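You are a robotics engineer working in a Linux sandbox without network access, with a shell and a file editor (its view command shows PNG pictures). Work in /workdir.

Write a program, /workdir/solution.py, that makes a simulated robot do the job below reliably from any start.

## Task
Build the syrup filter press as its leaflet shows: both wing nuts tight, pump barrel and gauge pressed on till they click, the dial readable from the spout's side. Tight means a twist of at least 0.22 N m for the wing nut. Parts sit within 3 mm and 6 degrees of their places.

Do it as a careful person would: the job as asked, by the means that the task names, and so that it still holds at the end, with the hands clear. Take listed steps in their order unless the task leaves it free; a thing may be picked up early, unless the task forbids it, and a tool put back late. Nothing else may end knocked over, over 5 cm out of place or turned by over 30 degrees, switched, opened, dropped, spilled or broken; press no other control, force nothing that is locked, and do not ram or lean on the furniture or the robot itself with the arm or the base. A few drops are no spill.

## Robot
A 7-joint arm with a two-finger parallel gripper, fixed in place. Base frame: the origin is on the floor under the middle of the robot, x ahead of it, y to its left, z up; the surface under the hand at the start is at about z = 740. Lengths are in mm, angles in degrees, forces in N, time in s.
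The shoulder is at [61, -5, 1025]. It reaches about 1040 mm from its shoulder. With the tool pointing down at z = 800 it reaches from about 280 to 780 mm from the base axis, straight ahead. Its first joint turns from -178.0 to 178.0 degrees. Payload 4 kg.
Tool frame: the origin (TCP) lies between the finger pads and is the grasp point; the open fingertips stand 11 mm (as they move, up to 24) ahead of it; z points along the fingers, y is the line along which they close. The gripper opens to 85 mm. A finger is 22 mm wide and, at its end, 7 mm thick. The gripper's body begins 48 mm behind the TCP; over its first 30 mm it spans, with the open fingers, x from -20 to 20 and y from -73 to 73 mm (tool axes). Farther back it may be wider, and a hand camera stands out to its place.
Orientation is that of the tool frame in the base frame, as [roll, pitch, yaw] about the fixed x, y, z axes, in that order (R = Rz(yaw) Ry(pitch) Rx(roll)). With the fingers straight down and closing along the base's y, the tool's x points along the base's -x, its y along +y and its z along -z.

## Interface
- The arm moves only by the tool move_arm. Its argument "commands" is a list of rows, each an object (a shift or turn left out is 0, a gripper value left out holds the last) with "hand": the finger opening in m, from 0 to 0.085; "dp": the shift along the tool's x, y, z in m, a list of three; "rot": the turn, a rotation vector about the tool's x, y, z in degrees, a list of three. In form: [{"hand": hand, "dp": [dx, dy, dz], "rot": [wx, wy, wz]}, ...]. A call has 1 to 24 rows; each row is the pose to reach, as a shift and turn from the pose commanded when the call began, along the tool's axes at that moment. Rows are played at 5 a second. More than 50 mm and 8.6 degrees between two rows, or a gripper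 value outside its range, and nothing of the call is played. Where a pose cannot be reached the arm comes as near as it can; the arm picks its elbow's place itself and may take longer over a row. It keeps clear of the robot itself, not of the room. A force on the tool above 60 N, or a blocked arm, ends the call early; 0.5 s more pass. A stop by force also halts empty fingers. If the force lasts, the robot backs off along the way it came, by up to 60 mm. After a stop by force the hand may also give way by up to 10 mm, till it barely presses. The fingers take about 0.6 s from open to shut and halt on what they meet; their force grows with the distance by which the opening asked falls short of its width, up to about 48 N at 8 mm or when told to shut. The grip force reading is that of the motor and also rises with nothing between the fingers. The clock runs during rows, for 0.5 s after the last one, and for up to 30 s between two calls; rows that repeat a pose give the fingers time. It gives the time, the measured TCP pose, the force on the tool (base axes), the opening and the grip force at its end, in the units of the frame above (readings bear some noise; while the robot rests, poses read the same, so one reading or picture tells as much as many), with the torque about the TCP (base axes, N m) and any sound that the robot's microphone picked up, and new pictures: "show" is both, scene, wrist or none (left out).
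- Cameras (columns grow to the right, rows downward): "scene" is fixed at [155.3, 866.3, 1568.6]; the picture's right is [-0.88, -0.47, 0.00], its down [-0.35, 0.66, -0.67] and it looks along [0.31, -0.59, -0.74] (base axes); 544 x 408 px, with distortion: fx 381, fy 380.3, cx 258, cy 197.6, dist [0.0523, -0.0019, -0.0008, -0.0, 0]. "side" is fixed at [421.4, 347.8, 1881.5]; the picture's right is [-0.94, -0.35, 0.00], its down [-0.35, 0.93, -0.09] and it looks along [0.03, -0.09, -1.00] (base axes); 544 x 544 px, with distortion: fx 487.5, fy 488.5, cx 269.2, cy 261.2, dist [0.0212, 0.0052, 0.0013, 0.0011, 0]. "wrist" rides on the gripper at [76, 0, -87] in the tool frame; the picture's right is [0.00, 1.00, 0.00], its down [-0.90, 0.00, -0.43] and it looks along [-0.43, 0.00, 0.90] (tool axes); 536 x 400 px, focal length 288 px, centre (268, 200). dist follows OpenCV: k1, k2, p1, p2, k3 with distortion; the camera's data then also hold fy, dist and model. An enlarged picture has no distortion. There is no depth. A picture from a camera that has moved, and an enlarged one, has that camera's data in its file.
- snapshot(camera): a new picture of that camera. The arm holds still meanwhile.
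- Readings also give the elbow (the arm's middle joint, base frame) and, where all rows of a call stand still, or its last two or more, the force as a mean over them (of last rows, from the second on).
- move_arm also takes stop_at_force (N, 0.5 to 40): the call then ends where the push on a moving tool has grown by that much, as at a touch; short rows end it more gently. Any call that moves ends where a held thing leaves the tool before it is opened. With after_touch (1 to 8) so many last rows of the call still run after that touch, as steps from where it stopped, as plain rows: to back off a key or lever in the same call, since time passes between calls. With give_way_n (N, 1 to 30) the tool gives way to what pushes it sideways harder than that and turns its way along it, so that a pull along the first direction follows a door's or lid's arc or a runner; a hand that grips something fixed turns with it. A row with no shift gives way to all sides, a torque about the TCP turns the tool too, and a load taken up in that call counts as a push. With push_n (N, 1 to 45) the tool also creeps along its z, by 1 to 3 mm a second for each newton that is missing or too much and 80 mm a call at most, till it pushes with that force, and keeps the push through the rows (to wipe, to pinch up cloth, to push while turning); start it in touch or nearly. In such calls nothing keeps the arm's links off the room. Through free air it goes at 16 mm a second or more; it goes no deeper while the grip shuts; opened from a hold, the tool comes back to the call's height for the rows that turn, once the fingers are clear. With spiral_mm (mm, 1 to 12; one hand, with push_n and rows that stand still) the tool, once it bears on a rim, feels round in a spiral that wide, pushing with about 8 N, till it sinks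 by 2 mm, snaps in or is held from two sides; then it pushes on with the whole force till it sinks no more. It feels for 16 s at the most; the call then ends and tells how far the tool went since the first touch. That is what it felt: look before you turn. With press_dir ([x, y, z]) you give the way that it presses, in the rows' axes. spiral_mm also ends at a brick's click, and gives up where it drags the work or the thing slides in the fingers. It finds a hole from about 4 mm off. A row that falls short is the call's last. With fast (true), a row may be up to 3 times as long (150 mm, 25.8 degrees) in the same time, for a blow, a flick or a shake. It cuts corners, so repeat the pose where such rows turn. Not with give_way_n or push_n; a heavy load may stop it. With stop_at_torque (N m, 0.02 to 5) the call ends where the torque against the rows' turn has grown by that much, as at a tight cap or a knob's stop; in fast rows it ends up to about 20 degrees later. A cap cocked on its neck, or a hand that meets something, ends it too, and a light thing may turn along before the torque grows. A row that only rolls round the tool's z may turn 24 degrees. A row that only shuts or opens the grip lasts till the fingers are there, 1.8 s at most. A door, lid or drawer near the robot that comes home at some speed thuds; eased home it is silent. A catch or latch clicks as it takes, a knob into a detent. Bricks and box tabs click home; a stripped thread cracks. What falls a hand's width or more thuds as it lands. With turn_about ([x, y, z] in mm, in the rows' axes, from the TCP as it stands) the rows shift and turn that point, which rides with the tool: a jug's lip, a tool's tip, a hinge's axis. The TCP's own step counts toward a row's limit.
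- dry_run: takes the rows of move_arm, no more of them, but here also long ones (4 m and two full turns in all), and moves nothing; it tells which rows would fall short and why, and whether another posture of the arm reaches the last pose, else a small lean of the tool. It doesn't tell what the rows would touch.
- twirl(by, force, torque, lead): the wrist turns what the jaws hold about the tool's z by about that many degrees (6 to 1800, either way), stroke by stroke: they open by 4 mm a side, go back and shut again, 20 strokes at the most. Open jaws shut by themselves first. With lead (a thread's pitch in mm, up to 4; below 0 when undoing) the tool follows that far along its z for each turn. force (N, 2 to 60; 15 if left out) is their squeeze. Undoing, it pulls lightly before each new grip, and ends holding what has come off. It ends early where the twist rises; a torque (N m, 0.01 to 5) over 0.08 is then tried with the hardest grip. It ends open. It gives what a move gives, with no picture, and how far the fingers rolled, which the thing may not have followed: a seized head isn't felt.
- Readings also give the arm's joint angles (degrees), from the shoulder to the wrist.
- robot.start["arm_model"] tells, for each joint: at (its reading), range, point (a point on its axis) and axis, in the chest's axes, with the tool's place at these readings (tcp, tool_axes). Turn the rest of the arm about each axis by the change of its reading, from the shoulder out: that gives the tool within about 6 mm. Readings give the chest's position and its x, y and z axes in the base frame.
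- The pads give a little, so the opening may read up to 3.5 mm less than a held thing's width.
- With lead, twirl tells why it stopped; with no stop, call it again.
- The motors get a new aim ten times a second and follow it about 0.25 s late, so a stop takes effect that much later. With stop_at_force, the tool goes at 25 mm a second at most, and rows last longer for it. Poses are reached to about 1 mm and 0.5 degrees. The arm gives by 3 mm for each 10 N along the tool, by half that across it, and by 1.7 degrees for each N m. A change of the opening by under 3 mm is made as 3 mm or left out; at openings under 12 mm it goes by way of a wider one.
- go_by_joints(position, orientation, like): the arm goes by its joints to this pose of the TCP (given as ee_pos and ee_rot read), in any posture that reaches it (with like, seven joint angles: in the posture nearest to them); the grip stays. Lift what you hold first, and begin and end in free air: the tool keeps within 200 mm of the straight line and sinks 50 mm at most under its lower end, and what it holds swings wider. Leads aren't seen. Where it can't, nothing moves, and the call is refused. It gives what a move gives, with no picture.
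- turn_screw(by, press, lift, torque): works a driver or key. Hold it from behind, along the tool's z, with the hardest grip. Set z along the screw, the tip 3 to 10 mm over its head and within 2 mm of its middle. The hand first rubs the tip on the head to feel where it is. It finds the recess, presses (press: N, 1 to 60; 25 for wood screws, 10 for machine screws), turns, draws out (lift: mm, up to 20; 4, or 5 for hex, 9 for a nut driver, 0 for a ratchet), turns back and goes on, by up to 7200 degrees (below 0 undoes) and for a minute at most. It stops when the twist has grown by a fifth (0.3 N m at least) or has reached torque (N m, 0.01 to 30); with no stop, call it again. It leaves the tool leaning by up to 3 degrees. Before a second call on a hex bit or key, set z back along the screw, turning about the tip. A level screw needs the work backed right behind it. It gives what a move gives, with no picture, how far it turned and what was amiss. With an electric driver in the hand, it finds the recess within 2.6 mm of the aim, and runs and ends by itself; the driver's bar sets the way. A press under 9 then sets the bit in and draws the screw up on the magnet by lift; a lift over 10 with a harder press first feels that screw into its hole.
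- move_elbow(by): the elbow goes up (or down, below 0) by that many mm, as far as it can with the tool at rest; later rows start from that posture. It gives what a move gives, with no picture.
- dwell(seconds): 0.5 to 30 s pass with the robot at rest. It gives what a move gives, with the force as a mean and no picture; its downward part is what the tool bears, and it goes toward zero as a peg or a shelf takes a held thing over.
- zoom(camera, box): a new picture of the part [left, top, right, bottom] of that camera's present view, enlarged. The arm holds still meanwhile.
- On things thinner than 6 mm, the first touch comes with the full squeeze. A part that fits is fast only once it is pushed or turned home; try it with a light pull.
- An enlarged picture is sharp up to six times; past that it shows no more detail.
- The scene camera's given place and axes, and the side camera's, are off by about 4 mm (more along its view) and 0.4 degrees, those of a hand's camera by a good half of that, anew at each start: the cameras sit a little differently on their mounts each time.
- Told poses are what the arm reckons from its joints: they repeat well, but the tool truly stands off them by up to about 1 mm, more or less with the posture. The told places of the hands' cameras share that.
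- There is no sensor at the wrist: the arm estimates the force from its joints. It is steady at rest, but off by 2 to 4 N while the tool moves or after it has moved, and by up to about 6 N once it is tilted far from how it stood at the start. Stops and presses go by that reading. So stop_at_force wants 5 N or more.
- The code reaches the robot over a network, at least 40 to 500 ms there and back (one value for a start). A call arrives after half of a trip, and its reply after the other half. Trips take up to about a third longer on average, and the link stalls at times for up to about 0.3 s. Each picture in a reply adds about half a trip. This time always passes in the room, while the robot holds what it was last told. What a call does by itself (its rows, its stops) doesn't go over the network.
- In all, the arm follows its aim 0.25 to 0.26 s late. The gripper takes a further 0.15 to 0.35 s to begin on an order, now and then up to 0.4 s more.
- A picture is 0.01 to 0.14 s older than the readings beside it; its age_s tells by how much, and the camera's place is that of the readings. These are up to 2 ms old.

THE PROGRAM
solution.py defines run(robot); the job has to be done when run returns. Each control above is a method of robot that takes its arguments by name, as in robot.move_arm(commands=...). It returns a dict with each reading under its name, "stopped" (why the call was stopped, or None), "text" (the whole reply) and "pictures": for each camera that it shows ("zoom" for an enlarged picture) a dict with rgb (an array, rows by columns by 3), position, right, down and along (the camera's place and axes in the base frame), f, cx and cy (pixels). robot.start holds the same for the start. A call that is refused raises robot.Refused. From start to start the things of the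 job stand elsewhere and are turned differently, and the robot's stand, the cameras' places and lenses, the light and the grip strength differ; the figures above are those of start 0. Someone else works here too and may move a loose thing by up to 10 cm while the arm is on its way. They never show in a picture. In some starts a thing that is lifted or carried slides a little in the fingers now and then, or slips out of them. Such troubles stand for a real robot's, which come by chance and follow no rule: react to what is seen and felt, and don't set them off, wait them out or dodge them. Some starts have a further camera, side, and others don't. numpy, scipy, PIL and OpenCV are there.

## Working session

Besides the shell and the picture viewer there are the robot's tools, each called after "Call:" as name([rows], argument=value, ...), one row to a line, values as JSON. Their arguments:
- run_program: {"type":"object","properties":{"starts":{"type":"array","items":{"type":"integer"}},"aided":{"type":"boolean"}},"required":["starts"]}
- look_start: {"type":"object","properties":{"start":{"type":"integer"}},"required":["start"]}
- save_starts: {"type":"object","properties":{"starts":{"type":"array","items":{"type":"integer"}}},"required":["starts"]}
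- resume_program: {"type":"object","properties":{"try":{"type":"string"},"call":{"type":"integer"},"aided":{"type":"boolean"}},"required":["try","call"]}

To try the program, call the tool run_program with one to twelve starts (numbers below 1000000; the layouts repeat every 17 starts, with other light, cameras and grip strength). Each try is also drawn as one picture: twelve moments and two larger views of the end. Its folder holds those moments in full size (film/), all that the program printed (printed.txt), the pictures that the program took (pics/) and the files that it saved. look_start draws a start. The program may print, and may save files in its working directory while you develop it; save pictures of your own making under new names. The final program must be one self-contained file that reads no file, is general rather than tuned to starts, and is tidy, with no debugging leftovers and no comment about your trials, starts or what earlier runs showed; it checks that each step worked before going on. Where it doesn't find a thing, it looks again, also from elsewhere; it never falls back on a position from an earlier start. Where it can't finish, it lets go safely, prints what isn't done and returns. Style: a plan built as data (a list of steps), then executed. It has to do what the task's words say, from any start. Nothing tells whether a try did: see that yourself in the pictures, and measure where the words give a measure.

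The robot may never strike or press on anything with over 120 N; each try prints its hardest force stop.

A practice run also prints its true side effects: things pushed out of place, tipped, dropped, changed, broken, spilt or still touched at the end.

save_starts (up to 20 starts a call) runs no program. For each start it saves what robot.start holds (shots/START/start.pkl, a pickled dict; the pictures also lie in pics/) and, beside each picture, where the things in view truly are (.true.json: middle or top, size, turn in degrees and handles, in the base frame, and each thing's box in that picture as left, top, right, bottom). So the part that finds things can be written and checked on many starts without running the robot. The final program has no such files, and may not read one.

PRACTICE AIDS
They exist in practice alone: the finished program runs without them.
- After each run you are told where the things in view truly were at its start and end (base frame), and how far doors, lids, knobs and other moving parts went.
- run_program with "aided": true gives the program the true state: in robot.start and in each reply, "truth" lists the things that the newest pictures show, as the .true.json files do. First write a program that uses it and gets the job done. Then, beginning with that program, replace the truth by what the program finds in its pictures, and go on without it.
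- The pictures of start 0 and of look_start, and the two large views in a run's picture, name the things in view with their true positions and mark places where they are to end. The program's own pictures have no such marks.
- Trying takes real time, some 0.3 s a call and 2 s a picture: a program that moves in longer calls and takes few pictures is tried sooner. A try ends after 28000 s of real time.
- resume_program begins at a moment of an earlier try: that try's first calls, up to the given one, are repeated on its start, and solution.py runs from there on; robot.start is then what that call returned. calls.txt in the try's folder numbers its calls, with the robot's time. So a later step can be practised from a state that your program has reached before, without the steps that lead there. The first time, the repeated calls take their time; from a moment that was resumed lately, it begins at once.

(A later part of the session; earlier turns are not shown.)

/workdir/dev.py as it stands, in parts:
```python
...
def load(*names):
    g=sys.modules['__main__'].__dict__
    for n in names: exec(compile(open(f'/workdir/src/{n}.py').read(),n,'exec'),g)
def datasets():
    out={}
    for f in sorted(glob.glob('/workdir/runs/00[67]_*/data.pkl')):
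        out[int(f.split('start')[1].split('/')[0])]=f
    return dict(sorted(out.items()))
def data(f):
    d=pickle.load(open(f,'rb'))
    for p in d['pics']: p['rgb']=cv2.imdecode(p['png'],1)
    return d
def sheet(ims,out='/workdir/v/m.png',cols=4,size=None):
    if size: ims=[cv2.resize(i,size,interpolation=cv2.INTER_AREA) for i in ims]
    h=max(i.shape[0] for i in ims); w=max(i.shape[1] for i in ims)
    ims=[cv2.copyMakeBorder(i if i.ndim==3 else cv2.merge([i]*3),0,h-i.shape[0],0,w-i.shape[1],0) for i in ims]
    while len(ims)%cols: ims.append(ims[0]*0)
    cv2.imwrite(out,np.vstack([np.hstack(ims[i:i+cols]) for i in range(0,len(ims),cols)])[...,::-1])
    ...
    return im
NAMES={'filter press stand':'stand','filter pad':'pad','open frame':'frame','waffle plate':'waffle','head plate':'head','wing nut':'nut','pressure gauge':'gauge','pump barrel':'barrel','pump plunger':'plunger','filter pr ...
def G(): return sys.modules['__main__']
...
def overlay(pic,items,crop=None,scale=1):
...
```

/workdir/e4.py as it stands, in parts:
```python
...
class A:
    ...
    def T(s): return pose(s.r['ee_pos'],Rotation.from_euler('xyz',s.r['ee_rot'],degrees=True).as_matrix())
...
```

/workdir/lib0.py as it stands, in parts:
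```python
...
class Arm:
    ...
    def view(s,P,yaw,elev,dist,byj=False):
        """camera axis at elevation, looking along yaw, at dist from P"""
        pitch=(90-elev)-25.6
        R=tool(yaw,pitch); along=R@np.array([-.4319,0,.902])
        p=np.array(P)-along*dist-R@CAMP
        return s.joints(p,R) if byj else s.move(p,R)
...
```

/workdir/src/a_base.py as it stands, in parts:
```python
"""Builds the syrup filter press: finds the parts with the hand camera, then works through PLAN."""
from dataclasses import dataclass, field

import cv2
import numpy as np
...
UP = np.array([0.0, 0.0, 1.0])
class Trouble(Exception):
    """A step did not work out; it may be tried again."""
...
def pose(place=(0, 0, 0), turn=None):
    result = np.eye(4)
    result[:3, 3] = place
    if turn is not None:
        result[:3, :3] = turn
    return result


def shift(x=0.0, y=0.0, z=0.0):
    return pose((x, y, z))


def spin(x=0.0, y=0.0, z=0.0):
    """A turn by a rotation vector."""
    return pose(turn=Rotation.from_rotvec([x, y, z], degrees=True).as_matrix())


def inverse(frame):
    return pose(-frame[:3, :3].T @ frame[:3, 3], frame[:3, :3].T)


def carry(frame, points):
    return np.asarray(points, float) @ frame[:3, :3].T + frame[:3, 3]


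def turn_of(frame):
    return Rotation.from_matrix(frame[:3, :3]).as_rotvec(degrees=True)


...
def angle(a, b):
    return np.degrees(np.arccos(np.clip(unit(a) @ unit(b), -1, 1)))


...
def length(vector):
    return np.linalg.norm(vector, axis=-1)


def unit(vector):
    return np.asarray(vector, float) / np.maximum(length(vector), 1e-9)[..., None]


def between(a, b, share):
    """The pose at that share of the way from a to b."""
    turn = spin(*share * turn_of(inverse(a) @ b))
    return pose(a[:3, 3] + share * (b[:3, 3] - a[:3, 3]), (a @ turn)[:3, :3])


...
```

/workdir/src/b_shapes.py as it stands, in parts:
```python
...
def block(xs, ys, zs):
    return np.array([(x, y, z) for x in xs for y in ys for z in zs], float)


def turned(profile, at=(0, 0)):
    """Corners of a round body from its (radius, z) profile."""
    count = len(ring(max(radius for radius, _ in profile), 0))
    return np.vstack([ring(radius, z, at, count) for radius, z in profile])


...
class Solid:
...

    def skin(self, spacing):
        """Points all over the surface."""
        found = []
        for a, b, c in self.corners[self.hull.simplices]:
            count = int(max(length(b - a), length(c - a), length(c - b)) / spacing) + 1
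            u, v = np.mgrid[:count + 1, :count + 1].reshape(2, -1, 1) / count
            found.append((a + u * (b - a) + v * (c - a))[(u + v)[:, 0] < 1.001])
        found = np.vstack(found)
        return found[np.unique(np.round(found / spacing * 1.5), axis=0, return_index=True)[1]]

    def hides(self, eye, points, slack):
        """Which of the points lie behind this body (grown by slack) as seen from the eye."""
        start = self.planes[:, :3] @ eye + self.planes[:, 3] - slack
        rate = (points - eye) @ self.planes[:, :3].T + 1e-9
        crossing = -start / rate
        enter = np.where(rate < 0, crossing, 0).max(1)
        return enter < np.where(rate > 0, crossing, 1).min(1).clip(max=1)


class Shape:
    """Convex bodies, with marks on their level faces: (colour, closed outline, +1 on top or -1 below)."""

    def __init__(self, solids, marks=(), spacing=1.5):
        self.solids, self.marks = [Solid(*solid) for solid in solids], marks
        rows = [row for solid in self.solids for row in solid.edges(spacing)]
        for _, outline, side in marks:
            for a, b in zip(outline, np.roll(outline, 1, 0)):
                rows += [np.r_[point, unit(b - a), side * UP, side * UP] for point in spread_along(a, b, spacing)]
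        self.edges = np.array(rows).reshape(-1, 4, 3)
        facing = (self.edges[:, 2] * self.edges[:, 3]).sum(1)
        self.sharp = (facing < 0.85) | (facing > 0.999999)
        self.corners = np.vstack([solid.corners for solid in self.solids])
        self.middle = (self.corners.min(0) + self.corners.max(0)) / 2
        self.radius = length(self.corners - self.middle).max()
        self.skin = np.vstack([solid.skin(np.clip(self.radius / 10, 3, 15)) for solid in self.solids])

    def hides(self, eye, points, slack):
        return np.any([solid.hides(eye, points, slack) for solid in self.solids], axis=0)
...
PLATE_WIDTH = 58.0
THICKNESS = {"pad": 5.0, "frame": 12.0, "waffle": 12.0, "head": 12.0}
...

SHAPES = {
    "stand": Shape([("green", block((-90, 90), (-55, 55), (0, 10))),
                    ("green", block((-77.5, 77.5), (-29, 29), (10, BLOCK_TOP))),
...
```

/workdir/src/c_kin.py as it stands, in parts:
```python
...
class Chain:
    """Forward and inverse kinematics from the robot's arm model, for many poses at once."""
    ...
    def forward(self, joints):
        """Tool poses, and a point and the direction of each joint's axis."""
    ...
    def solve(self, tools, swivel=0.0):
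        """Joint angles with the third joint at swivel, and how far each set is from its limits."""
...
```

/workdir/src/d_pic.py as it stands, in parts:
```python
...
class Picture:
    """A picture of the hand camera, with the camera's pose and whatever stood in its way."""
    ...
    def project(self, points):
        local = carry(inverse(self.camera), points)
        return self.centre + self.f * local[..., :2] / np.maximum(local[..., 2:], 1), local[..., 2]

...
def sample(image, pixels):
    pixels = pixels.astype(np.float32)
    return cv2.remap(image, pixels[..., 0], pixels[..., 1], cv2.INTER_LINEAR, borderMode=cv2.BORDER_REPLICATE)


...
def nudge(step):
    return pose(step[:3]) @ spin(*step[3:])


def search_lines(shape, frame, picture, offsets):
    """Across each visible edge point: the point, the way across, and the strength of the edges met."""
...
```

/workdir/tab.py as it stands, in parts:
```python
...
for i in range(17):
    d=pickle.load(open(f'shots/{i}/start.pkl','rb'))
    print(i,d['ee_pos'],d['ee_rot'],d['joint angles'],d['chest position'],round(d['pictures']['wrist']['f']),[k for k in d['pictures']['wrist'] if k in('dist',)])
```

View /workdir/v/m.png

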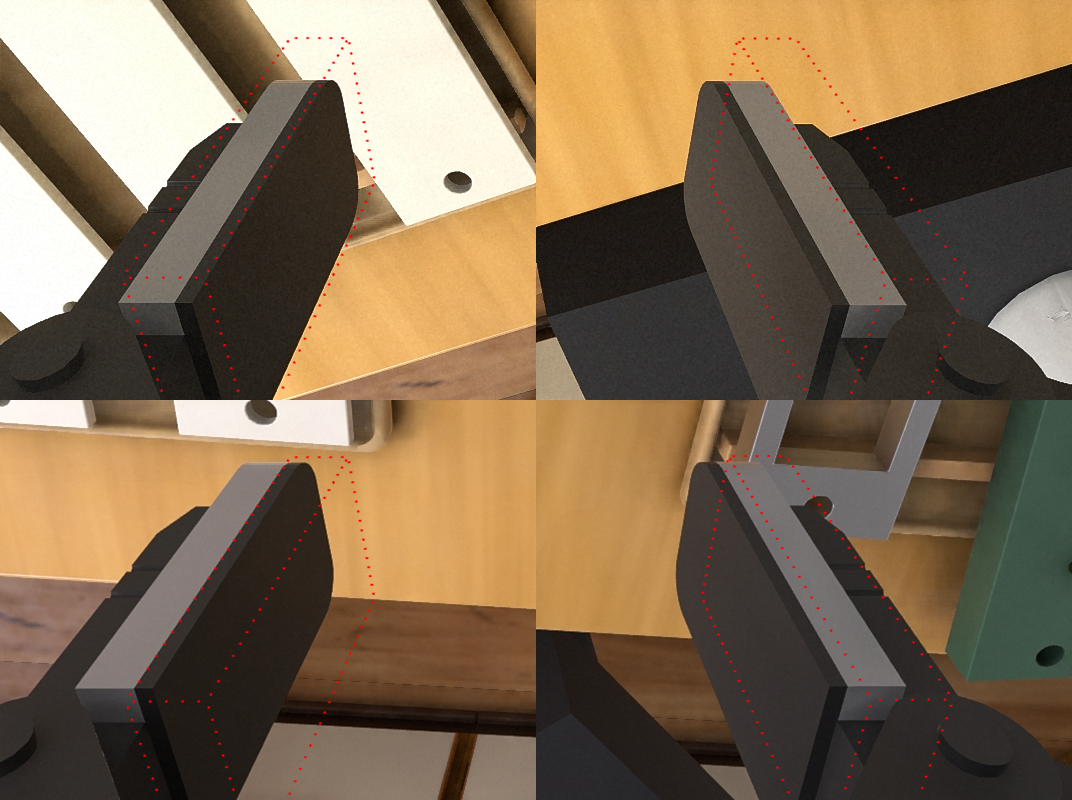

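```bash
cd /workdir && cat > t1.py <<'E'
from dev import *
load('a_base','b_shapes','c_kin','d_pic')
from scipy.optimize import least_squares
cal=pickle.load(open('cal.pkl','rb'))
for st,pts in ((1,[[(119,302),(176,302),(191,302)],[(906-536,305),(849-536,305),(834-536,305)]]),(8,[[(76,288),(136,288),(152,288)],[(906-536,286),(846-536,286),(831-536,286)]])):
    d=data(datasets()[st])
    for p,P in zip([p for p in d['pics'] if p['tag']=='finger'],pts):
        pic=Picture(p,cal[st]); C=inverse(p['tool'])@pic.camera
        for u in P:
            r=C[:3,:3]@np.r_[(np.array(u)-pic.centre)/pic.f,1]; print(st,C[:3,3]+r*(11-C[0,3])/r[0])
E
python3 t1.py
```

```text
1 [ 11.   -48.74 -29.46]
1 [ 11.   -43.83 -29.42]
1 [ 11.   -42.53 -29.41]
1 [ 11.    47.18 -28.81]
1 [ 11.    42.23 -28.85]
1 [ 11.    40.93 -28.87]
8 [ 11.   -50.03 -26.46]
8 [ 11.   -44.86 -26.48]
8 [ 11.   -43.48 -26.49]
8 [ 11.    49.34 -26.69]
8 [ 11.    44.15 -26.67]
8 [ 11.    42.85 -26.66]
```

```bash
cd /workdir && cat > t1.py <<'E'
from dev import *
load('a_base','b_shapes','c_kin','d_pic')
from scipy.optimize import least_squares
def fingers(w,zr,zt,R,t,T):
    a=np.radians(np.linspace(0,90,7)); arc=np.c_[11-R+R*np.cos(a),zt-R+R*np.sin(a)]
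    prof=[(s*x,z) for x,z in [(11,zr),*arc] for s in(-1,1)]
    return Shape([(None,[(x,s*(w/2+y),z) for x,z in prof for y in ys]) for s in(-1,1) for ys in((0,t),(t,T))],spacing=1)
def matches(S,T,pic):
    off=np.linspace(-.6,.6,121); pts,ac,st=search_lines(S,T,pic,off)
    w=st*np.exp(-.5*(off/.25)**2); j=w.argmax(1); ok=w.max(1)>.2
    q=pts+off[j][:,None]*ac
    B=inverse(pic.camera)
    return carry(inverse(T),pts[ok]),carry(B,q[ok]),ac[ok]@B[:3,:3].T
cal=pickle.load(open('cal.pkl','rb'))
P=[85.2,-27,10.5,5,1.33,6.45]
D={st:[p for p in data(f)['pics'] if p['tag']=='finger'] for st,f in datasets().items()}
D={k:v for k,v in D.items() if v}
for it in range(3):
    S=fingers(*P); M=[]; C0=[]; ims=[]
    for st,ps in D.items():
        pics=[Picture(p) for p in ps]; T=ps[0]['tool']
        F,q=fit(S,T,pics,[3,3,3,.3,.3,.3],axes=T,reach=9)
        C=inverse(pics[0].told)@T@inverse(F)@pics[0].told; C0.append(np.r_[C[:3,3],turn_of(C)])
        pics=[Picture(p,C) for p in ps]
        m=[np.vstack(x) for x in zip(*[matches(S,T,p) for p in pics])]; M.append((m,inverse(pics[0].told)@T))
        ims+=[overlay(p,[(S,T,(255,0,0))]) for p in pics]
        if it==2: print(st,'%.2f'%q,C0[-1],np.r_[cal[st][:3,3],turn_of(cal[st])] if st in cal else '')
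    def res(x):
        zr,zt,t,T_,tilt,dw=x[:6]; r=[]
        for i,((m,q,n),B) in enumerate(M):
            y=np.abs(m[:,1])-P[0]/2; y=np.interp(y,[0,P[4],P[5]],[0,t,T_])+P[0]/2+dw+tilt*m[:,2]/57.3
            z=m[:,2]+np.interp(m[:,2],[P[1],P[2]-P[3]],[zr-P[1],zt-P[2]])
            c=x[6+6*i:12+6*i]
            r+=[((carry(inverse(nudge(c))@B,np.c_[m[:,0],np.sign(m[:,1])*y,z])-q)*n).sum(1)/.1,c/[2,2,3,.25,.25,.25]]
        return np.concatenate(r)
    o=least_squares(res,np.r_[P[1],P[2],P[4],P[5],0,0,np.ravel(C0)],loss='soft_l1'); print(o.x[:6],np.median(np.abs(o.fun))*.1,len(o.fun))
    P=[85.2+2*o.x[5],o.x[0],o.x[1],P[3],o.x[2],o.x[3]]
print(P); print(o.x[6:].reshape(-1,6))
sheet(ims[:4],cols=2)
E
OMP_NUM_THREADS=1 python3 t1.py
```

```text
[-26.26  11.41   1.53   6.65   0.09   0.2 ] 0.017519134457596675 4821
[-26.3   11.35   1.54   6.65   0.07  -0.  ] 0.015782292858975394 4962
1 0.90 [ 3.02 -3.53 -3.28  0.13 -0.07 -0.03] [ 1.77 -1.21 -3.99  0.31 -0.06 -0.36]
3 0.88 [-0.45  0.7  -2.03  0.15 -0.01  0.04] 
5 0.87 [ 1.62 -0.81  1.55 -0.04  0.14  0.03] 
7 0.90 [ 1.71  1.25  4.5  -0.02  0.04  0.01] [ 1.39  0.67  2.67 -0.    0.07 -0.02]
8 0.87 [ 3.9   1.5   0.99  0.09  0.14 -0.05] [ 3.3   1.57 -0.33  0.29  0.28  0.  ]
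9 0.88 [ 1.36  0.61 -0.95  0.03 -0.12 -0.12] [ 4.82 -0.05 -2.83  0.01 -1.17  2.25]
10 0.86 [-3.12  0.06  0.94 -0.02  0.03 -0.02] [-1.21  1.56 -0.16  0.07  0.05  0.13]
11 0.90 [ 0.83  0.39  5.12 -0.   -0.08 -0.29] [-0.33  0.94  4.31  0.07 -0.23  0.03]
14 0.86 [ 0.61 -3.86 -3.4   0.12 -0.07  0.13] [-0.11 -1.62 -3.54  0.05 -0.06 -0.09]
15 0.88 [ 3.15  0.52  0.73  0.08 -0.01 -0.13] [ 3.27  0.11 -0.46  0.14 -0.   -0.06]
[-26.29  11.38   1.54   6.65   0.07   0.19] 0.01601726907272484 4949
[np.float64(85.58445535978608), np.float64(-26.287584039312073), np.float64(11.379086095074117), 5, np.float64(1.5410284526259728), np.float64(6.6541323033565485)]
[[ 3.06 -3.44 -3.67  0.27 -0.11 -0.06]
 [-0.42  0.87 -2.46  0.31 -0.02  0.04]
 [ 1.42 -1.02  1.26 -0.09  0.22  0.01]
 [ 1.6   1.06  4.25 -0.04  0.07 -0.04]
 [ 3.67  1.55  0.59  0.19  0.24 -0.09]
 [ 1.53  0.54 -1.3   0.05 -0.2  -0.1 ]
 [-3.11 -0.15  0.53 -0.05  0.03 -0.04]
 [ 0.85  0.28  4.75 -0.   -0.08 -0.28]
 [ 0.89 -3.74 -3.89  0.24 -0.17  0.21]
 [ 3.19  0.59  0.28  0.18 -0.   -0.1 ]]
```

View /workdir/v/m.png

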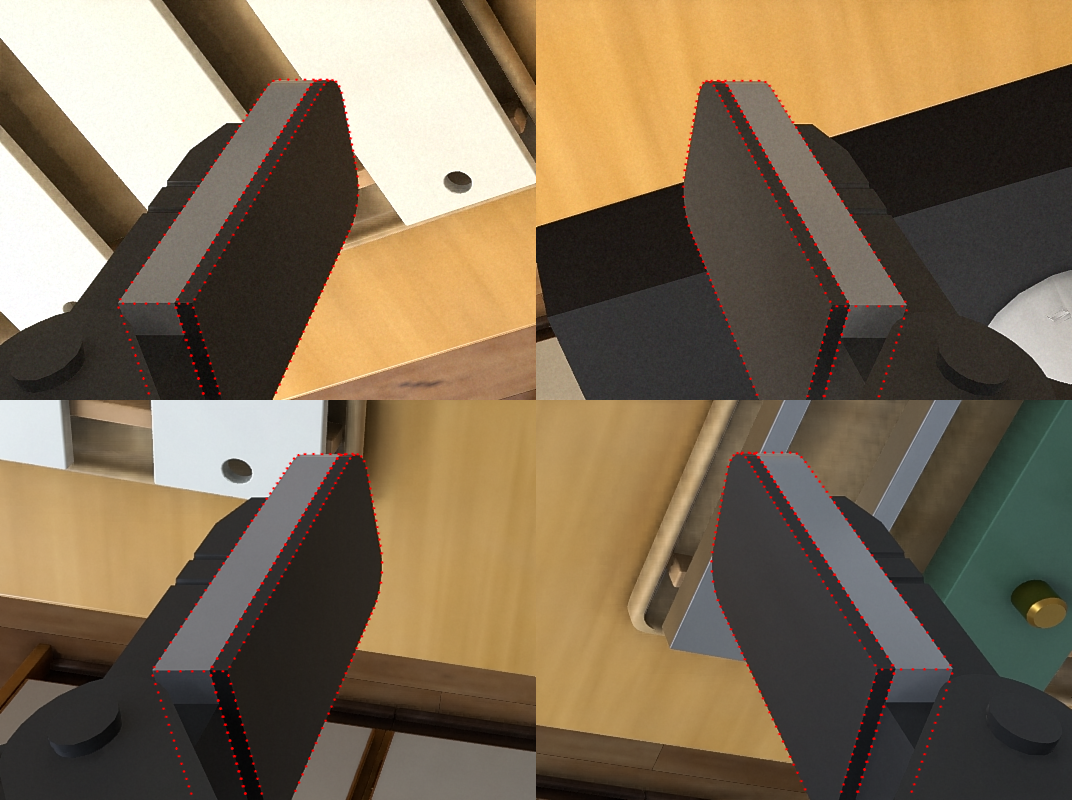

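```bash
cd /workdir && cat >> src/b_shapes.py <<'E'


def fingertip(width):
    """How far the fingertips stand ahead of the TCP at this opening."""
    return np.sqrt(57 ** 2 - (width / 2 - 6) ** 2) - 32.7


def finger_pads(width):
    """The two finger pads, rubber and backing, in the tool frame."""
    tip, turns = fingertip(width), np.radians(np.linspace(0, 90, 7))
    profile = [(11, tip - 37.5), *zip(6 + 5 * np.cos(turns), tip - 5 + 5 * np.sin(turns))]
    return Shape([(None, [(end * x, side * (width / 2 + y), z) for x, z in profile for end in (-1, 1) for y in layer])
                  for side in (-1, 1) for layer in ((0, 1.5), (1.5, 6.6))], spacing=1.0)
E
cat > t1.py <<'E'
from dev import *
load('a_base','b_shapes','c_kin','d_pic')
cal={}
for st,f in datasets().items():
    d=data(f); ps=[p for p in d['pics'] if p['tag']=='finger']
    if ps:
        pics=[Picture(p) for p in ps]; T=ps[0]['tool']
        F,q=fit(finger_pads(85.2),T,pics,[4,4,4,1.5,1.5,1.5],axes=T,reach=10)
        C=inverse(pics[0].told)@T@inverse(F)@pics[0].told; cal[st]=C; print(st,'%.2f'%q,C[:3,3],turn_of(C))
pickle.dump(cal,open('cal.pkl','wb'))
import json
for i in range(17):
    seen={}
    for f in glob.glob(f'shots/{i}/pics/*.true.json'):
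        for t in json.load(open(f))['things']: seen[(t['name'],tuple(t['centre']))]=t
    for t in seen.values():
        if 'tray' in t['name']:
            B=inverse(pose(t['centre'])@spin(z=t['yaw'])); s=''
            for u in seen.values():
                p=carry(B,u['centre'])
                if u is not t and abs(p[0])<190 and abs(p[1])<150 and NAMES[u['name']]!='tray': s+=' %s%s(%d,%d)'%(NAMES[u['name']][:3],'L' if u['tilt']>60 else '',p[0],p[1])
            if i<7: print(i,t['name'][:6],t['size'],s)
E
OMP_NUM_THREADS=1 python3 t1.py
```

```text
1 0.91 [ 3.1  -3.26 -3.48] [ 0.21 -0.11 -0.01]
3 0.88 [-0.42  1.01 -2.24] [ 0.25 -0.02  0.05]
5 0.88 [ 1.43 -0.88  1.45] [-0.16  0.22  0.01]
7 0.90 [1.66 1.22 4.38] [-0.11  0.06 -0.  ]
8 0.88 [3.67 1.72 0.79] [ 0.15  0.24 -0.07]
9 0.89 [ 1.5   0.67 -1.08] [-0.01 -0.19 -0.12]
10 0.87 [-3.13  0.02  0.85] [-0.11  0.02 -0.06]
11 0.91 [0.8  0.39 4.99] [-0.08 -0.08 -0.33]
14 0.88 [ 0.78 -3.59 -3.61] [ 0.19 -0.15  0.15]
15 0.89 [3.08 0.69 0.55] [ 0.1   0.02 -0.16]
0 press  [340.0, 260.0, 20.0]  fra(-137,-52) waf(44,-42) fra(159,117) hea(-43,-42) barL(37,83) gau(-114,88)
1 press  [340.0, 260.0, 20.0]  fra(-132,-42) waf(43,-42) fra(152,11) hea(-44,-42) plu(76,146) gau(-83,74)
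2 press  [340.0, 260.0, 20.0]  fra(-132,-41) waf(43,-41) fra(158,65) hea(-44,-41) barL(38,83) gau(-80,88)
3 filter [340.0, 260.0, 18.0]  pad(-132,-41) pad(-44,-41) pad(43,-42) pad(131,-42) nut(109,88)
4 press  [340.0, 260.0, 20.0]  fra(-131,-43) waf(44,-41) fra(129,35) hea(-43,-42) gau(-115,87)
5 filter [340.0, 260.0, 18.0]  pad(-132,-42) pad(-44,-42) pad(44,-42) pad(132,-41) nutL(-12,109) nut(109,88)
6 press  [340.0, 260.0, 20.0]  fra(-133,-41) waf(43,-42) fra(160,55) hea(-45,-42) bar(45,107) gau(-140,88)
```

```bash
cd /workdir && cat > t1.py <<'E'
from dev import *
load('a_base','b_shapes','c_kin','d_pic')
cal=pickle.load(open('cal.pkl','rb')); ims=[]
for st in (1,8):
    d=data(datasets()[st])
    for t in d['truth']:
        if 'tray' in t['name']:
            F=pose([*t['centre'][:2],758])@spin(z=t['yaw']); s=1.5
            u,v=np.meshgrid(np.arange(-190,190,1/s),-np.arange(-150,150,1/s)); P=carry(F,np.dstack([u,v,0*u]))
            best=np.zeros(u.shape); out=np.zeros(u.shape+(3,),'u1')
            for p in d['pics']:
                if p['tag']!='survey': continue
                pic=Picture(p,cal[st]); px,_=pic.project(P); ok=(px>0).all(2)&(px<[535,399]).all(2)
                w=ok*unit(pic.camera[:3,3]-P)[...,2]; im=sample(pic.rgb,px); out[w>best]=im[w>best]; best=np.maximum(w,best)
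            for x in range(-180,181,20):
                for y in range(-140,141,20): cv2.circle(out,(int((x+190)*s),int((150-y)*s)),2 if x%100==0 and y%100==0 else 1,(0,0,255),-1)
            ims.append(out)
sheet(ims,cols=2)
E
OMP_NUM_THREADS=1 python3 t1.py
```

```text
(no output)
```

View /workdir/v/m.png

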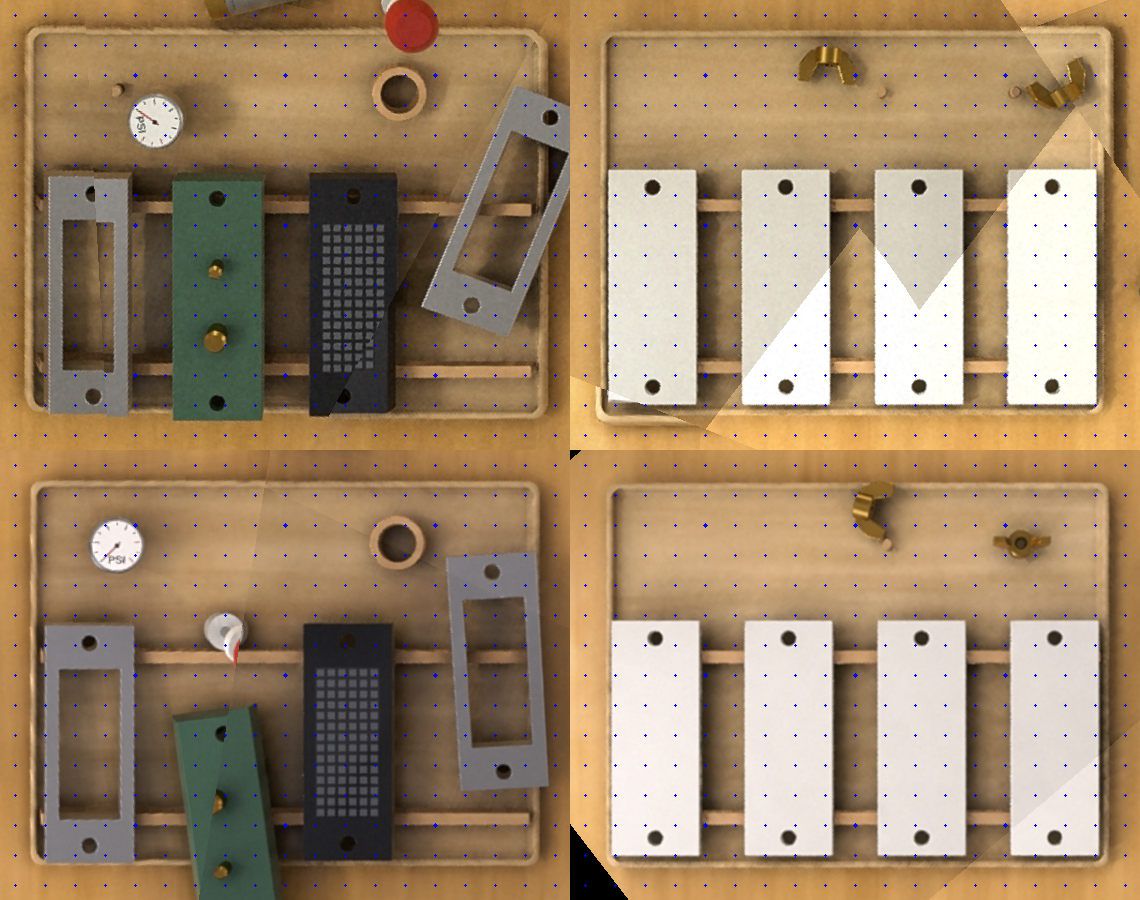

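```bash
cd /workdir && cat > t1.py <<'E'
from dev import *
load('a_base','b_shapes','c_kin','d_pic')
import json
for i in (0,1,5,8):
    seen={}
    for f in glob.glob(f'shots/{i}/pics/*.true.json'):
        for t in json.load(open(f))['things']: seen[(t['name'],tuple(t['centre']))]=t
    print(i,[{k:v for k,v in t.items() if k!='box'} for t in seen.values() if 'leaflet' in t['name']], set(t['name'] for t in seen.values())-set(NAMES))
ims=[]
for st in (1,8):
    d=data(datasets()[st]); ps=[p['rgb'] for p in d['pics'] if p['tag']=='survey'][::2]
    ims+=[cv2.resize(p,(268,200),interpolation=cv2.INTER_AREA) for p in ps[::-1]]
for st in (1,3,5,7,8,9,10,11,14,15):
    d=data(datasets()[st])
    for t in d['truth']:
        if t['name']=='wing nut' and t['tilt']>20:
            ims+=[cv2.resize(p['rgb'][50:350,67:469],(268,200),interpolation=cv2.INTER_AREA) for p in d['pics'] if p['tag']==(t['name'],t['centre'])]; print(st,t['tilt'],t['foot_top_z'],end='; ')
sheet(ims[:20],cols=5)
E
OMP_NUM_THREADS=1 python3 t1.py
```

```text
0 [] set()
1 [{'name': 'filter press leaflet', 'centre': [709.0, 202.0, 873.0], 'size': [420.0, 193.0, 265.0], 'yaw': -87.0, 'tilt': 0, 'foot_top_z': [740.0, 1005.0]}] set()
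5 [{'name': 'filter press leaflet', 'centre': [524.0, 621.0, 873.0], 'size': [420.0, 193.0, 265.0], 'yaw': -53.0, 'tilt': 0, 'foot_top_z': [740.0, 1005.0]}] set()
8 [{'name': 'filter press leaflet', 'centre': [487.0, 640.0, 873.0], 'size': [420.0, 193.0, 265.0], 'yaw': -52.0, 'tilt': 0, 'foot_top_z': [740.0, 1005.0]}] set()
1 90 [740.0, 769.0]; 1 90 [746.0, 764.0]; 3 90 [740.0, 758.0]; 5 90 [746.0, 764.0]; 7 92 [734.0, 767.0]; 7 90 [746.0, 764.0]; 8 90 [740.0, 769.0]; 9 90 [746.0, 764.0]; 9 90 [746.0, 764.0]; 10 90 [740.0, 758.0]; 11 90 [746.0, 764.0]; 11 90 [746.0, 764.0]; 14 90 [746.0, 764.0]; 15 90 [740.0, 758.0]; 
```

View /workdir/v/m.png

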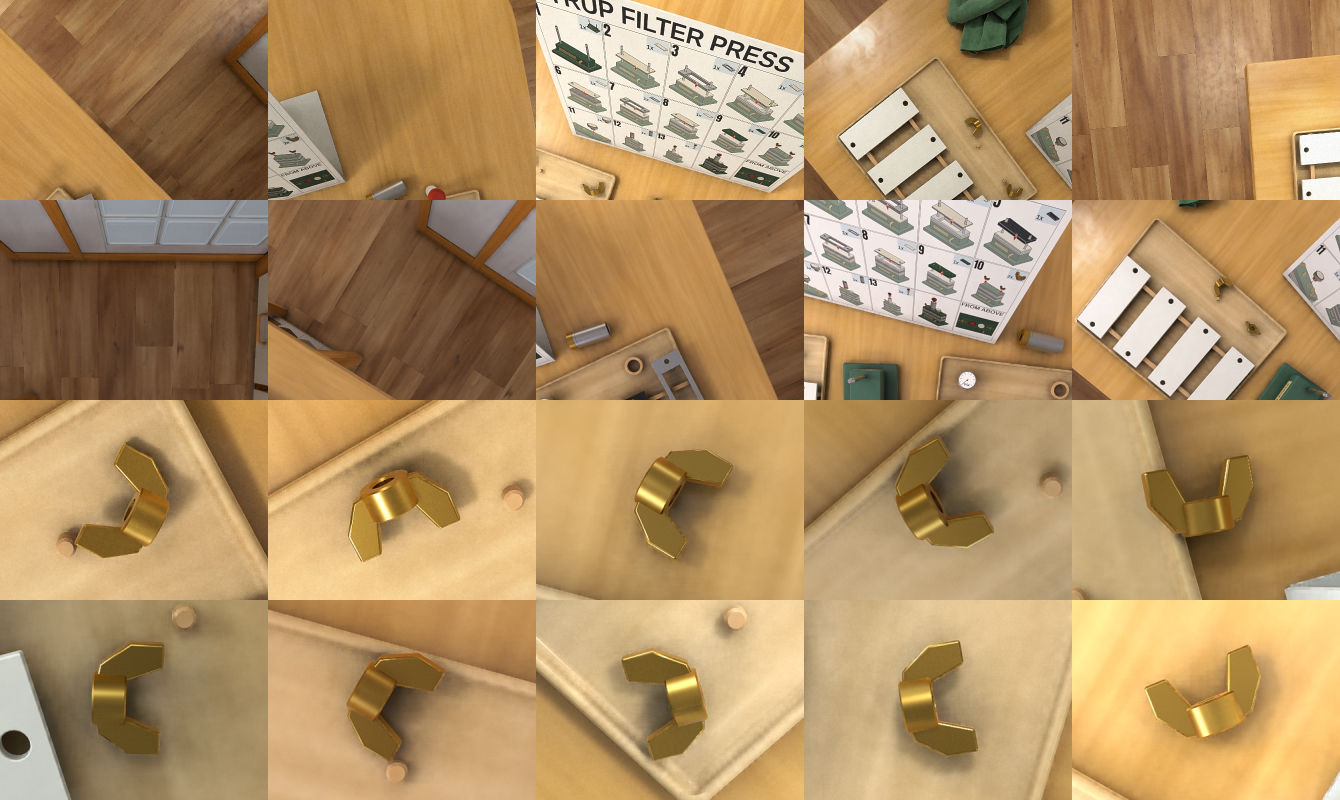

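```bash
cd /workdir && python3 - <<'E'
import re
s=open('src/b_shapes.py').read()
s=s.replace('''        self.skin = np.vstack([solid.skin(np.clip(self.radius / 10, 3, 15)) for solid in self.solids])

''','''
    @cache
    def skin(self, spacing):
        return np.vstack([solid.skin(spacing) for solid in self.solids])

''')
s=s.replace('''        return enter < np.where(rate > 0, crossing, 1).min(1).clip(max=1)
''','''        return enter < np.where(rate > 0, crossing, 1).min(1).clip(max=1)

    def tops(self, frame, places):
        """The height of this body's top over each place, or 0 beside it."""
        planes = self.planes @ inverse(frame)
        rise = planes[:, 2] + 1e-7
        levels = -(places @ planes[:, :2].T + planes[:, 3]) / rise
        top = levels[..., rise > 0].min(-1)
        return np.where(top >= levels[..., rise < 0].max(-1), top, 0)
''')
s=s.replace('''SHAPES = {
''','''def tray(depth, posts):
    """A tray with two rails across it, and posts given as (radius, top, x)."""
    walls = [block((-170, 170), (side * 124, side * 130), (0, depth)) for side in (-1, 1)]
    walls += [block((side * 164, side * 170), (-130, 130), (0, depth)) for side in (-1, 1)]
    rails = [block((-163, 163), (y - 4, y + 4), (6, 18)) for y in (-97, 13)]
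    posts = [turned([(radius, 6), (radius, top)], (x, 88)) for radius, top, x in posts]
    return Shape([("wood", corners) for corners in [block((-169, 169), (-129, 129), (0, 6)), *walls, *rails, *posts]],
                 spacing=5.0)


SHAPES = {
    "pad tray": tray(18, [(3.5, 18, 19), (3.5, 18, 109)]),
    "plate tray": tray(20, [(3.5, 18, -114), (18, 31, 75)]),
    "leaflet": Shape([("white", [(x, y, z) for x in (-210, 210) for y, z in ((-96.5, 0), (96.5, 0), (0, 265))])],
                     spacing=5.0),
''')
s=s[:s.index('def fingertip')]+'''def fingertip(width):
    """How far the fingertips stand ahead of the TCP at this opening."""
    return np.sqrt(57 ** 2 - (width / 2 - 6) ** 2) - 32.7


def finger_pair(width, profile, layer):
    """Two mirrored bodies from an (x, z) profile at the fingertip, between two distances from the gripping face."""
    return [(None, [(end * x, side * (width / 2 + y), fingertip(width) + z)
                    for x, z in profile for end in (-1, 1) for y in layer]) for side in (-1, 1)]


def pad_profile(margin=0.0):
    turns = np.radians(np.linspace(0, 90, 7))
    return [(11 + margin, -37.5), *zip(6 + margin + 5 * np.cos(turns), 5 * np.sin(turns) - 5)]


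def finger_pads(width):
    """The two finger pads, rubber and backing, in the tool frame."""
    return Shape(finger_pair(width, pad_profile(), (0, 1.5)) + finger_pair(width, pad_profile(), (1.5, 6.6)), spacing=1.0)


@cache
def fingers(width, stroke=0.0, margin=0.0):
    """The room that the fingers need to close to this width from stroke further out, with a margin sideways."""
    return Shape(finger_pair(width, pad_profile(margin), (0, stroke / 2 + 7 + margin))
                 + finger_pair(width, [(8 + margin, -38), (8 + margin, -7)], (0, stroke / 2 + 14 + margin)), spacing=50)


@cache
def hand(width):
    """Everything behind the fingers: their links, the gripper's body, the camera and the wrist."""
    half, tip = width / 2, fingertip(width)
    links = [(half, tip - 38), (half + 15, tip - 33), (half + 32, tip - 45), (64 + width / 8.5, tip - 82),
             (64 + width / 8.5, -100), (10, -100), (10, -70)]
    bodies = [[(x, side * y, z) for x in (-19.5, 19.5) for y, z in links] for side in (-1, 1)]
    bodies += [block((-20, 20), (-45, 45), (-100, -48)), turned([(38, -135), (38, -97)]),
               block((-57, -20), (-20, 20), (-114, -77)), block((63, 101), (-15, 15), (-135, -75)),
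               block((0, 80), (-47, 47), (-162, -133)), turned([(46, -360), (46, -135)])]
    return Shape([(None, corners) for corners in bodies], spacing=50)
'''
open('src/b_shapes.py','w').write(s)
s=open('src/a_base.py').read()
s=s.replace('from dataclasses import dataclass, field\n','from dataclasses import dataclass\nfrom functools import cache\n')
open('src/a_base.py','w').write(s)
E
cat > src/f_arm.py <<'E'


# ---------------------------------------------------------------- the arm

class Arm:
    """The robot's controls, in terms of poses."""

    def __init__(self, robot):
        self.robot, self.reading, self.chain = robot, dict(robot.start), Chain(robot.start)
        self.opening = self.width
        self.view = Picture(robot.start["pictures"]["wrist"])
        self.mount = inverse(self.tool) @ self.view.camera
        self.correction = np.eye(4)

    @property
    def tool(self):
        return pose(self.reading["ee_pos"], Rotation.from_euler("xyz", self.reading["ee_rot"], degrees=True).as_matrix())

    @property
    def width(self):
        return float(np.clip(self.reading["width"], 0, 85))

    @property
    def joints(self):
        return np.array(self.reading["joint angles"])

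    @property
    def force(self):
        return np.array(self.reading["contact_force"])

    def call(self, control, **arguments):
        reply = getattr(self.robot, control)(**arguments)
        self.reading.update(reply)
        return reply

    def rows(self, steps, **options):
        """Plays poses given in the present tool frame; returns why the arm stopped early, if it did."""
        commands = [{"hand": self.opening / 1000, "dp": list(step[:3, 3] / 1000), "rot": list(turn_of(step))}
                    for step in steps]
        return self.call("move_arm", commands=commands, **options)["stopped"]

    def move(self, *poses, stride=40.0, **options):
        """Goes through the poses in straight lines; returns why the arm stopped early, if it did."""
        path = [self.tool]
        for goal in poses:
            last = path[-1]
            count = int(max(length((goal - last)[:3, 3]) / stride, length(turn_of(inverse(last) @ goal)) / 8)) + 1
            path += [between(last, goal, (row + 1) / count) for row in range(count)]
        for first in range(0, len(path) - 1, 24):
            stopped = self.rows(inverse(path[first]) @ np.array(path[first + 1:first + 25]), **options)
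            if stopped:
                return stopped
        return None

    def grip(self, opening):
        self.opening = float(np.clip(opening, 0, 85))
        self.rows([np.eye(4)])

    def swing(self, joints):
        """Goes to these joint angles along a straight line in joint space."""
        start = self.joints
        pieces = int(abs(joints[0] - start[0]) / 60) + 1
        for aim in np.linspace(start, joints, pieces + 1)[1:]:
            path = self.chain.forward(np.linspace(self.joints, aim, 9))[0]
            orientation = Rotation.from_matrix(path[-1, :3, :3]).as_euler("xyz", degrees=True)
            try:
                stopped = self.call("go_by_joints", position=list(path[-1, :3, 3]), orientation=list(orientation),
                                    like=list(aim))["stopped"]
            except self.robot.Refused:
                stopped = self.move(*path[1:])
            if stopped:
                raise Trouble(f"the arm was stopped on its way: {stopped}")

    def snap(self, points, screens=()):
        """An enlarged picture that takes in these points."""
        self.view.camera = self.tool @ self.mount @ self.correction
        size = np.array(self.view.rgb.shape[1::-1], float)
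        pixels = np.clip(self.view.project(points)[0], 0, size)
        low, high = pixels.min(0) - 14, pixels.max(0) + 14
        half = np.clip(((high - low) / size).max(), 1 / 6, 1) * size / 2
        middle = np.clip((low + high) / 2, half, size - half)
        return self.zoom(np.r_[middle - half, middle + half], screens)

    def zoom(self, box, screens=()):
        data = self.call("zoom", camera="wrist", box=[float(side) for side in box])["pictures"]["zoom"]
        width = round(self.width)
        own = [(fingers(width), self.tool, 1.0), (Shape.of(hand(width).solids[:3]), self.tool, 2.0)]
        return Picture(data, self.correction, [*own, *screens])

    def calibrate(self):
        """Finds how the camera sits on its mount from where it sees the open fingers."""
        pads = finger_pads(85.2)
        pictures = [self.snap(carry(self.tool, solid.corners)) for solid in pads.solids[2:]]
        for picture in pictures:
            picture.screens = []
        seen, quality = fit(pads, self.tool, pictures, [4, 4, 4, 1.5, 1.5, 1.5], self.tool, reach=10)
        if quality > 0.7:
            self.correction = inverse(pictures[0].told) @ self.tool @ inverse(seen) @ pictures[0].camera
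        return quality > 0.7
E
python3 - <<'E'
s=open('/workdir/src/f_arm.py').read()
s=s.replace("(Shape.of(hand(width).solids[:3]), self.tool, 2.0)]","*[(solid, self.tool, 2.0) for solid in hand(width).solids[:3]]]")
open('/workdir/src/f_arm.py','w').write(s)
E
cat > src/g_plan.py <<'E'


# ---------------------------------------------------------------- what stands on the table

PLATES = ("pad", "frame", "waffle", "head")


@dataclass(eq=False)
class Thing:
    kind: str
    frame: np.ndarray
    seat: np.ndarray = None  # its pose in the stand's frame, once it is built in

    @property
    def shape(self):
        return SHAPES[self.kind]

    @property
    def middle(self):
        return carry(self.frame, self.shape.middle)

    @property
    def tilt(self):
        return angle(self.frame[:3, 2], UP)


class Relief:
    """The height of whatever stands on each square millimetre of the table."""

    def __init__(self, things, table):
        self.fine = np.full(MAP_SIZE, table, np.float32)
        for thing in things:
            for solid in thing.shape.solids:
                spots = cells(carry(thing.frame, solid.corners))
                patch = tuple(slice(low, high + 1) for low, high in zip(spots.min(0), spots.max(0)))
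                places = np.dstack(np.mgrid[patch]) + MAP_CORNER
                self.fine[patch] = np.maximum(self.fine[patch], solid.tops(thing.frame, places))
        self.coarse = cv2.dilate(self.fine, np.ones((13, 13)))

    def gap(self, frames, points, coarse=False):
        """For each frame, the least height of its points above the relief."""
        frames = np.reshape(frames, (-1, 4, 4)).astype(np.float32)
        points = points.astype(np.float32) @ frames[:, :3, :3].transpose(0, 2, 1) + frames[:, None, :3, 3]
        spots = cells(points)
        return (points[..., 2] - (self.coarse if coarse else self.fine)[spots[..., 0], spots[..., 1]]).min(1)

    def crowding(self, tools, width, stroke):
        """For each tool pose, a cost for how little room the hand has there; infinite if it has none."""
        room = self.gap(tools, hand(width + stroke).skin(12), coarse=True)
        cost = np.where(room > 4, np.maximum(0, 20 - room) / 10, np.inf)
        for margin, penalty in ((0.5, np.inf), (2.0, 3.0), (4.0, 1.0)):
            left = np.flatnonzero(np.isfinite(cost))
            if len(left):
                cost[left[self.gap(tools[left], fingers(width, stroke, margin).skin(3)) < 0.7]] += penalty
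        return cost


# ---------------------------------------------------------------- choosing a grip

@dataclass
class Pinch:
    """A way to take a thing: a point between the fingers, their closing line, and how far the tips pass the point."""
    point: np.ndarray
    across: np.ndarray
    width: float
    depths: tuple
    cost: float = 0.0
    firm: bool = True  # whether it holds the thing well enough to turn it over or to build it in
    stroke: float = 12.0


@dataclass
class Move:
    """A grip, as the tool's pose in the thing's frame, and where the thing goes with it."""
    pinch: Pinch
    hold: np.ndarray
    goal: np.ndarray


def pinches(thing):
    """The ways to take a thing as it stands or lies, in the base frame."""
    frame, lying = thing.frame, 30 < thing.tilt < 150
    x, y, axis = frame[:3, :3].T
    level = unit(np.cross(axis, UP))
    around = [unit(np.cos(turn) * x + np.sin(turn) * y) for turn in np.radians(np.arange(0, 180, 15))]

    def at(*point):
        return carry(frame, point)

    if thing.kind in PLATES:
        depths = (4.5, 2.5, 1.5) if thing.kind == "pad" else (5.0, 2.0)
        return [Pinch(at(along, 0, THICKNESS[thing.kind] / 2), y, PLATE_WIDTH, depths, abs(along) / 12)
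                for along in (0, -15, 15, -30, 30, -50, 50)]
    if thing.kind == "nut" and not lying:
        return [Pinch(at(0, 0, 17), x, 38, (7.0, 4.0), stroke=10)]
    if thing.kind == "nut":
        ways = [Pinch(at(0, 0, z), level, 38, (7.0, 5.0), abs(z - 16) / 3, stroke=8) for z in (16, 11, 21)]
        ways += [Pinch(at(0, 0, 11.5), np.cross(UP, level), 23, (6.0, 3.0), 1, False, 8)]
        ways += [Pinch(at(0, 0, 5.5) + 6 * UP, np.cross(UP, level), 11, (2.0,), 4, False, 8)]
        ways += [Pinch(at(side * 13, 0, 24), level, 11, (5.0,), 3, False, 6) for side in (-1, 1)]
        return ways
    width, heights, depths = {"gauge": (36, (21,), (9.0, 6.0)), "barrel": (33, (60, 45), (9.0, 5.0)),
                              "plunger": (30, (90,), (9.0, 5.0))}[thing.kind]
    return [Pinch(at(0, 0, z), across, width, depths, rank) for rank, z in enumerate(heights)
            for across in ([level] if lying else around)]


def grips(pinch, leans):
    """Tool poses for a pinch, and what each costs."""
    down = -unit(UP - pinch.across * pinch.across[2])
    tools, costs = [], []
    for y in (pinch.across, -pinch.across):
        square = pose(pinch.point, np.transpose([np.cross(y, down), y, down]))
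        for lean in leans:
            for rank, depth in enumerate(pinch.depths):
                tools.append(square @ spin(y=lean) @ shift(z=depth - fingertip(pinch.width)))
                costs.append(pinch.cost + rank + abs(lean) / 12)
    return np.array(tools), np.array(costs)


def strain(chain, tools):
    """Joint angles for each tool pose, and a cost for being near the arm's limits; infinite beyond them."""
    joints, margin = chain.solve(tools)
    margin = np.minimum(margin, joints[:, 3] - 10)
    return joints, np.where(margin > 6, np.maximum(0, 25 - margin) / 8, np.inf)


def choose_move(chain, relief, thing, goals, rise=0.0, firm=True):
    """The cheapest way to take the thing to one of the goals, or None; the hand may let go rise above the goal."""
    best, least = None, np.inf
    goals = np.array(goals)
    for pinch in pinches(thing):
        if pinch.cost > least or firm and not pinch.firm:
            continue
        leans = (0, -10, 10, -20, 20, -30, 30, -35, 40, *(() if thing.kind in PLATES else (50, 55, 60, 65)))
        tools, costs = grips(pinch, leans)
        costs += relief.crowding(tools, pinch.width, pinch.stroke)
        tools, costs = tools[costs < least], costs[costs < least]
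        if not len(tools):
            continue
        joints, extra = strain(chain, tools)
        costs += extra + strain(chain, shift(z=LIFT) @ tools)[1]
        holds = inverse(thing.frame) @ tools
        grip, goal = np.mgrid[:len(tools), :len(goals)].reshape(2, -1)
        ends = goals[goal] @ holds[grip]
        totals = costs[grip] + np.degrees(np.arccos(np.clip(-ends[:, 2, 2], -1, 1))) / 10
        totals[ends[:, 2, 2] > -0.3] = np.inf
        order = np.argsort(totals)
        for batch in np.split(order, np.arange(100, len(order), 100)):
            batch = batch[totals[batch] < least]
            if len(batch):
                totals[batch] += relief.crowding(shift(z=rise) @ ends[batch], pinch.width, pinch.stroke)
                batch = batch[totals[batch] < least]
            if len(batch):
                arrival, extra = strain(chain, ends[batch])
                totals[batch] += extra + np.abs(arrival - joints[grip[batch]]).max(1) / 200
                pick = batch[np.argmin(totals[batch])]
                if totals[pick] < least:
                    best, least = Move(pinch, holds[grip[pick]], goals[goal[pick]]), totals[pick]
    return best
E
cat >> src/a_base.py <<'E'


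MAP_CORNER, MAP_SIZE = np.array([-300, -800]), (1400, 1900)


def cells(points):
    """Where points lie in a map of the table with one cell for each square millimetre."""
    return np.clip(np.rint(points[..., :2]).astype(np.int32) - MAP_CORNER, 0, np.array(MAP_SIZE) - 1)
E
sed -i 's/^PLATES = ("pad", "frame", "waffle", "head")/PLATES = ("pad", "frame", "waffle", "head")\nLIFT = 35.0/' src/g_plan.py
cat > t_plan.py <<'E'
from dev import *
load('a_base','b_shapes','c_kin','d_pic','g_plan')
import json
def world(i):
    seen={}
    for f in glob.glob(f'shots/{i}/pics/*.true.json'):
        for t in json.load(open(f))['things']: seen[(t['name'],tuple(t['centre']))]=t
    out=[]
    for t in seen.values():
        k={'press plate tray':'plate tray','filter pad tray':'pad tray'}.get(t['name'],NAMES[t['name']])
        out.append(Thing(k,pose(t['centre'])@spin(z=t['yaw'])@spin(x=90 if t['tilt']>60 else 0)@pose(-SHAPES[k].middle)))
        if k=='frame' and t['tilt']>2: out[-1].frame[2,3]=max(out[-1].frame[2,3],760)
    pads=[t for t in out if t.kind=='pad']
    if not any(t.kind=='pad tray' for t in out):
        c=np.mean([t.middle for t in pads],0); R=pads[0].frame[:3,:3]
        out.append(Thing('pad tray',pose([c[0],c[1],740],R)@spin(z=-90)@shift(y=42)))
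    return out,Chain(pickle.load(open(f'shots/{i}/start.pkl','rb')))
def lean(T): return np.degrees(np.arctan2(T[2,0],-T[2,2]))
if __name__=='__main__':
  for i in range(17):
    W,K=world(i); S=[t for t in W if t.kind=='stand'][0].frame; z=50; s=''; t0=time.time()
    for k in ['pad','frame','pad','waffle','pad','frame','pad','head','nut','nut','gauge','barrel','plunger']:
        c=[t for t in W if t.kind==k and t.seat is None]
        if not c: s+=' %s:-'%k[:2]; continue
        t=c[0]
        if k in PLATES: seat=shift(z=z); z+=THICKNESS[k]; yaws=[0] if k=='head' else [0,180]
        elif k=='nut': seat=shift(66*(1 if len(c)>1 else -1),0,138); yaws=range(0,360,30)
        elif k=='gauge': seat=shift(22,0,z); yaws=[0]
        else: seat=shift(-22,0,z+(0 if k=='barrel' else 15)); yaws=range(0,360,30)
        R=Relief([u for u in W if u is not t],740)
        m=choose_move(K,R,t,[S@seat@spin(z=y) for y in yaws],4)
        if m: s+=' %s:%d/%d'%(k[:2],round(lean(t.frame@m.hold)),round(lean(m.goal@m.hold)))+('@%d'%carry(inverse(t.frame),m.pinch.point)[0] if k in PLATES and m.pinch.cost else '')
        else: s+=' %s:NONE'%k[:2]
        t.seat=seat; t.frame=S@seat
    print(i,s.replace(':0/0',''),'%.0fs'%(time.time()-t0))
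E
OMP_NUM_THREADS=1 python3 t_plan.py
```

```text
0  pa:NONE fr:-10/-10 pa wa pa fr pa:NONE he:-10/-10 nu:NONE nu ga ba:-30/60 pl 3s
1  pa:NONE fr:-10/-10 pa wa@15 pa fr pa:NONE he:-10/-10 nu:20/-70 nu:NONE ga ba:-20/70 pl 2s
2  pa:NONE fr:-10/-10 pa wa pa fr pa:NONE he:-10/-10 nu:NONE nu ga ba:NONE pl 2s
3  pa:NONE fr pa wa pa fr pa:NONE he:-10/-10 nu:30/-60 nu ga ba:NONE pl 2s
4  pa:NONE fr pa wa pa fr pa:NONE he:-10/-10 nu:NONE nu ga ba:NONE pl:10/10 3s
5  pa:NONE fr pa wa pa fr pa:NONE he:-10/-10 nu:NONE nu ga ba:40/-50 pl 2s
6  pa:NONE fr pa wa pa fr pa:NONE he nu:NONE nu:NONE ga ba pl 2s
7  pa:NONE fr pa wa pa fr pa:NONE he nu:NONE nu:NONE ga ba:20/-70 pl 2s
8  pa:NONE fr pa wa pa fr pa:NONE he nu:NONE nu ga ba:-30/60 pl 2s
9  pa:NONE fr pa wa pa fr pa:NONE he nu:NONE nu:NONE ga ba:NONE pl 2s
10  pa:NONE fr pa wa pa fr pa:NONE he nu:NONE nu ga ba:NONE pl 1s
11  pa:NONE fr:-20/-20 pa wa:-10/-10 pa fr pa:NONE he:-20/-20 nu:NONE nu:NONE ga ba:-20/70 pl 2s
12  pa:NONE fr:-10/-10 pa wa pa fr pa:NONE he:-10/-10 nu:20/-70 nu:NONE ga ba:40/-50 pl 2s
13  pa:NONE fr pa wa pa fr pa:NONE he nu:NONE nu ga ba:30/-60 pl 2s
14  pa:NONE fr pa wa pa fr pa:NONE he nu:NONE nu ga ba:NONE pl 1s
15  pa:NONE fr pa wa pa fr pa:NONE he nu:NONE nu ga ba:60/-30 pl 2s
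16  pa:NONE fr pa wa pa fr pa:NONE he nu:NONE nu:20/-70 ga ba:30/-60 pl 2s
```

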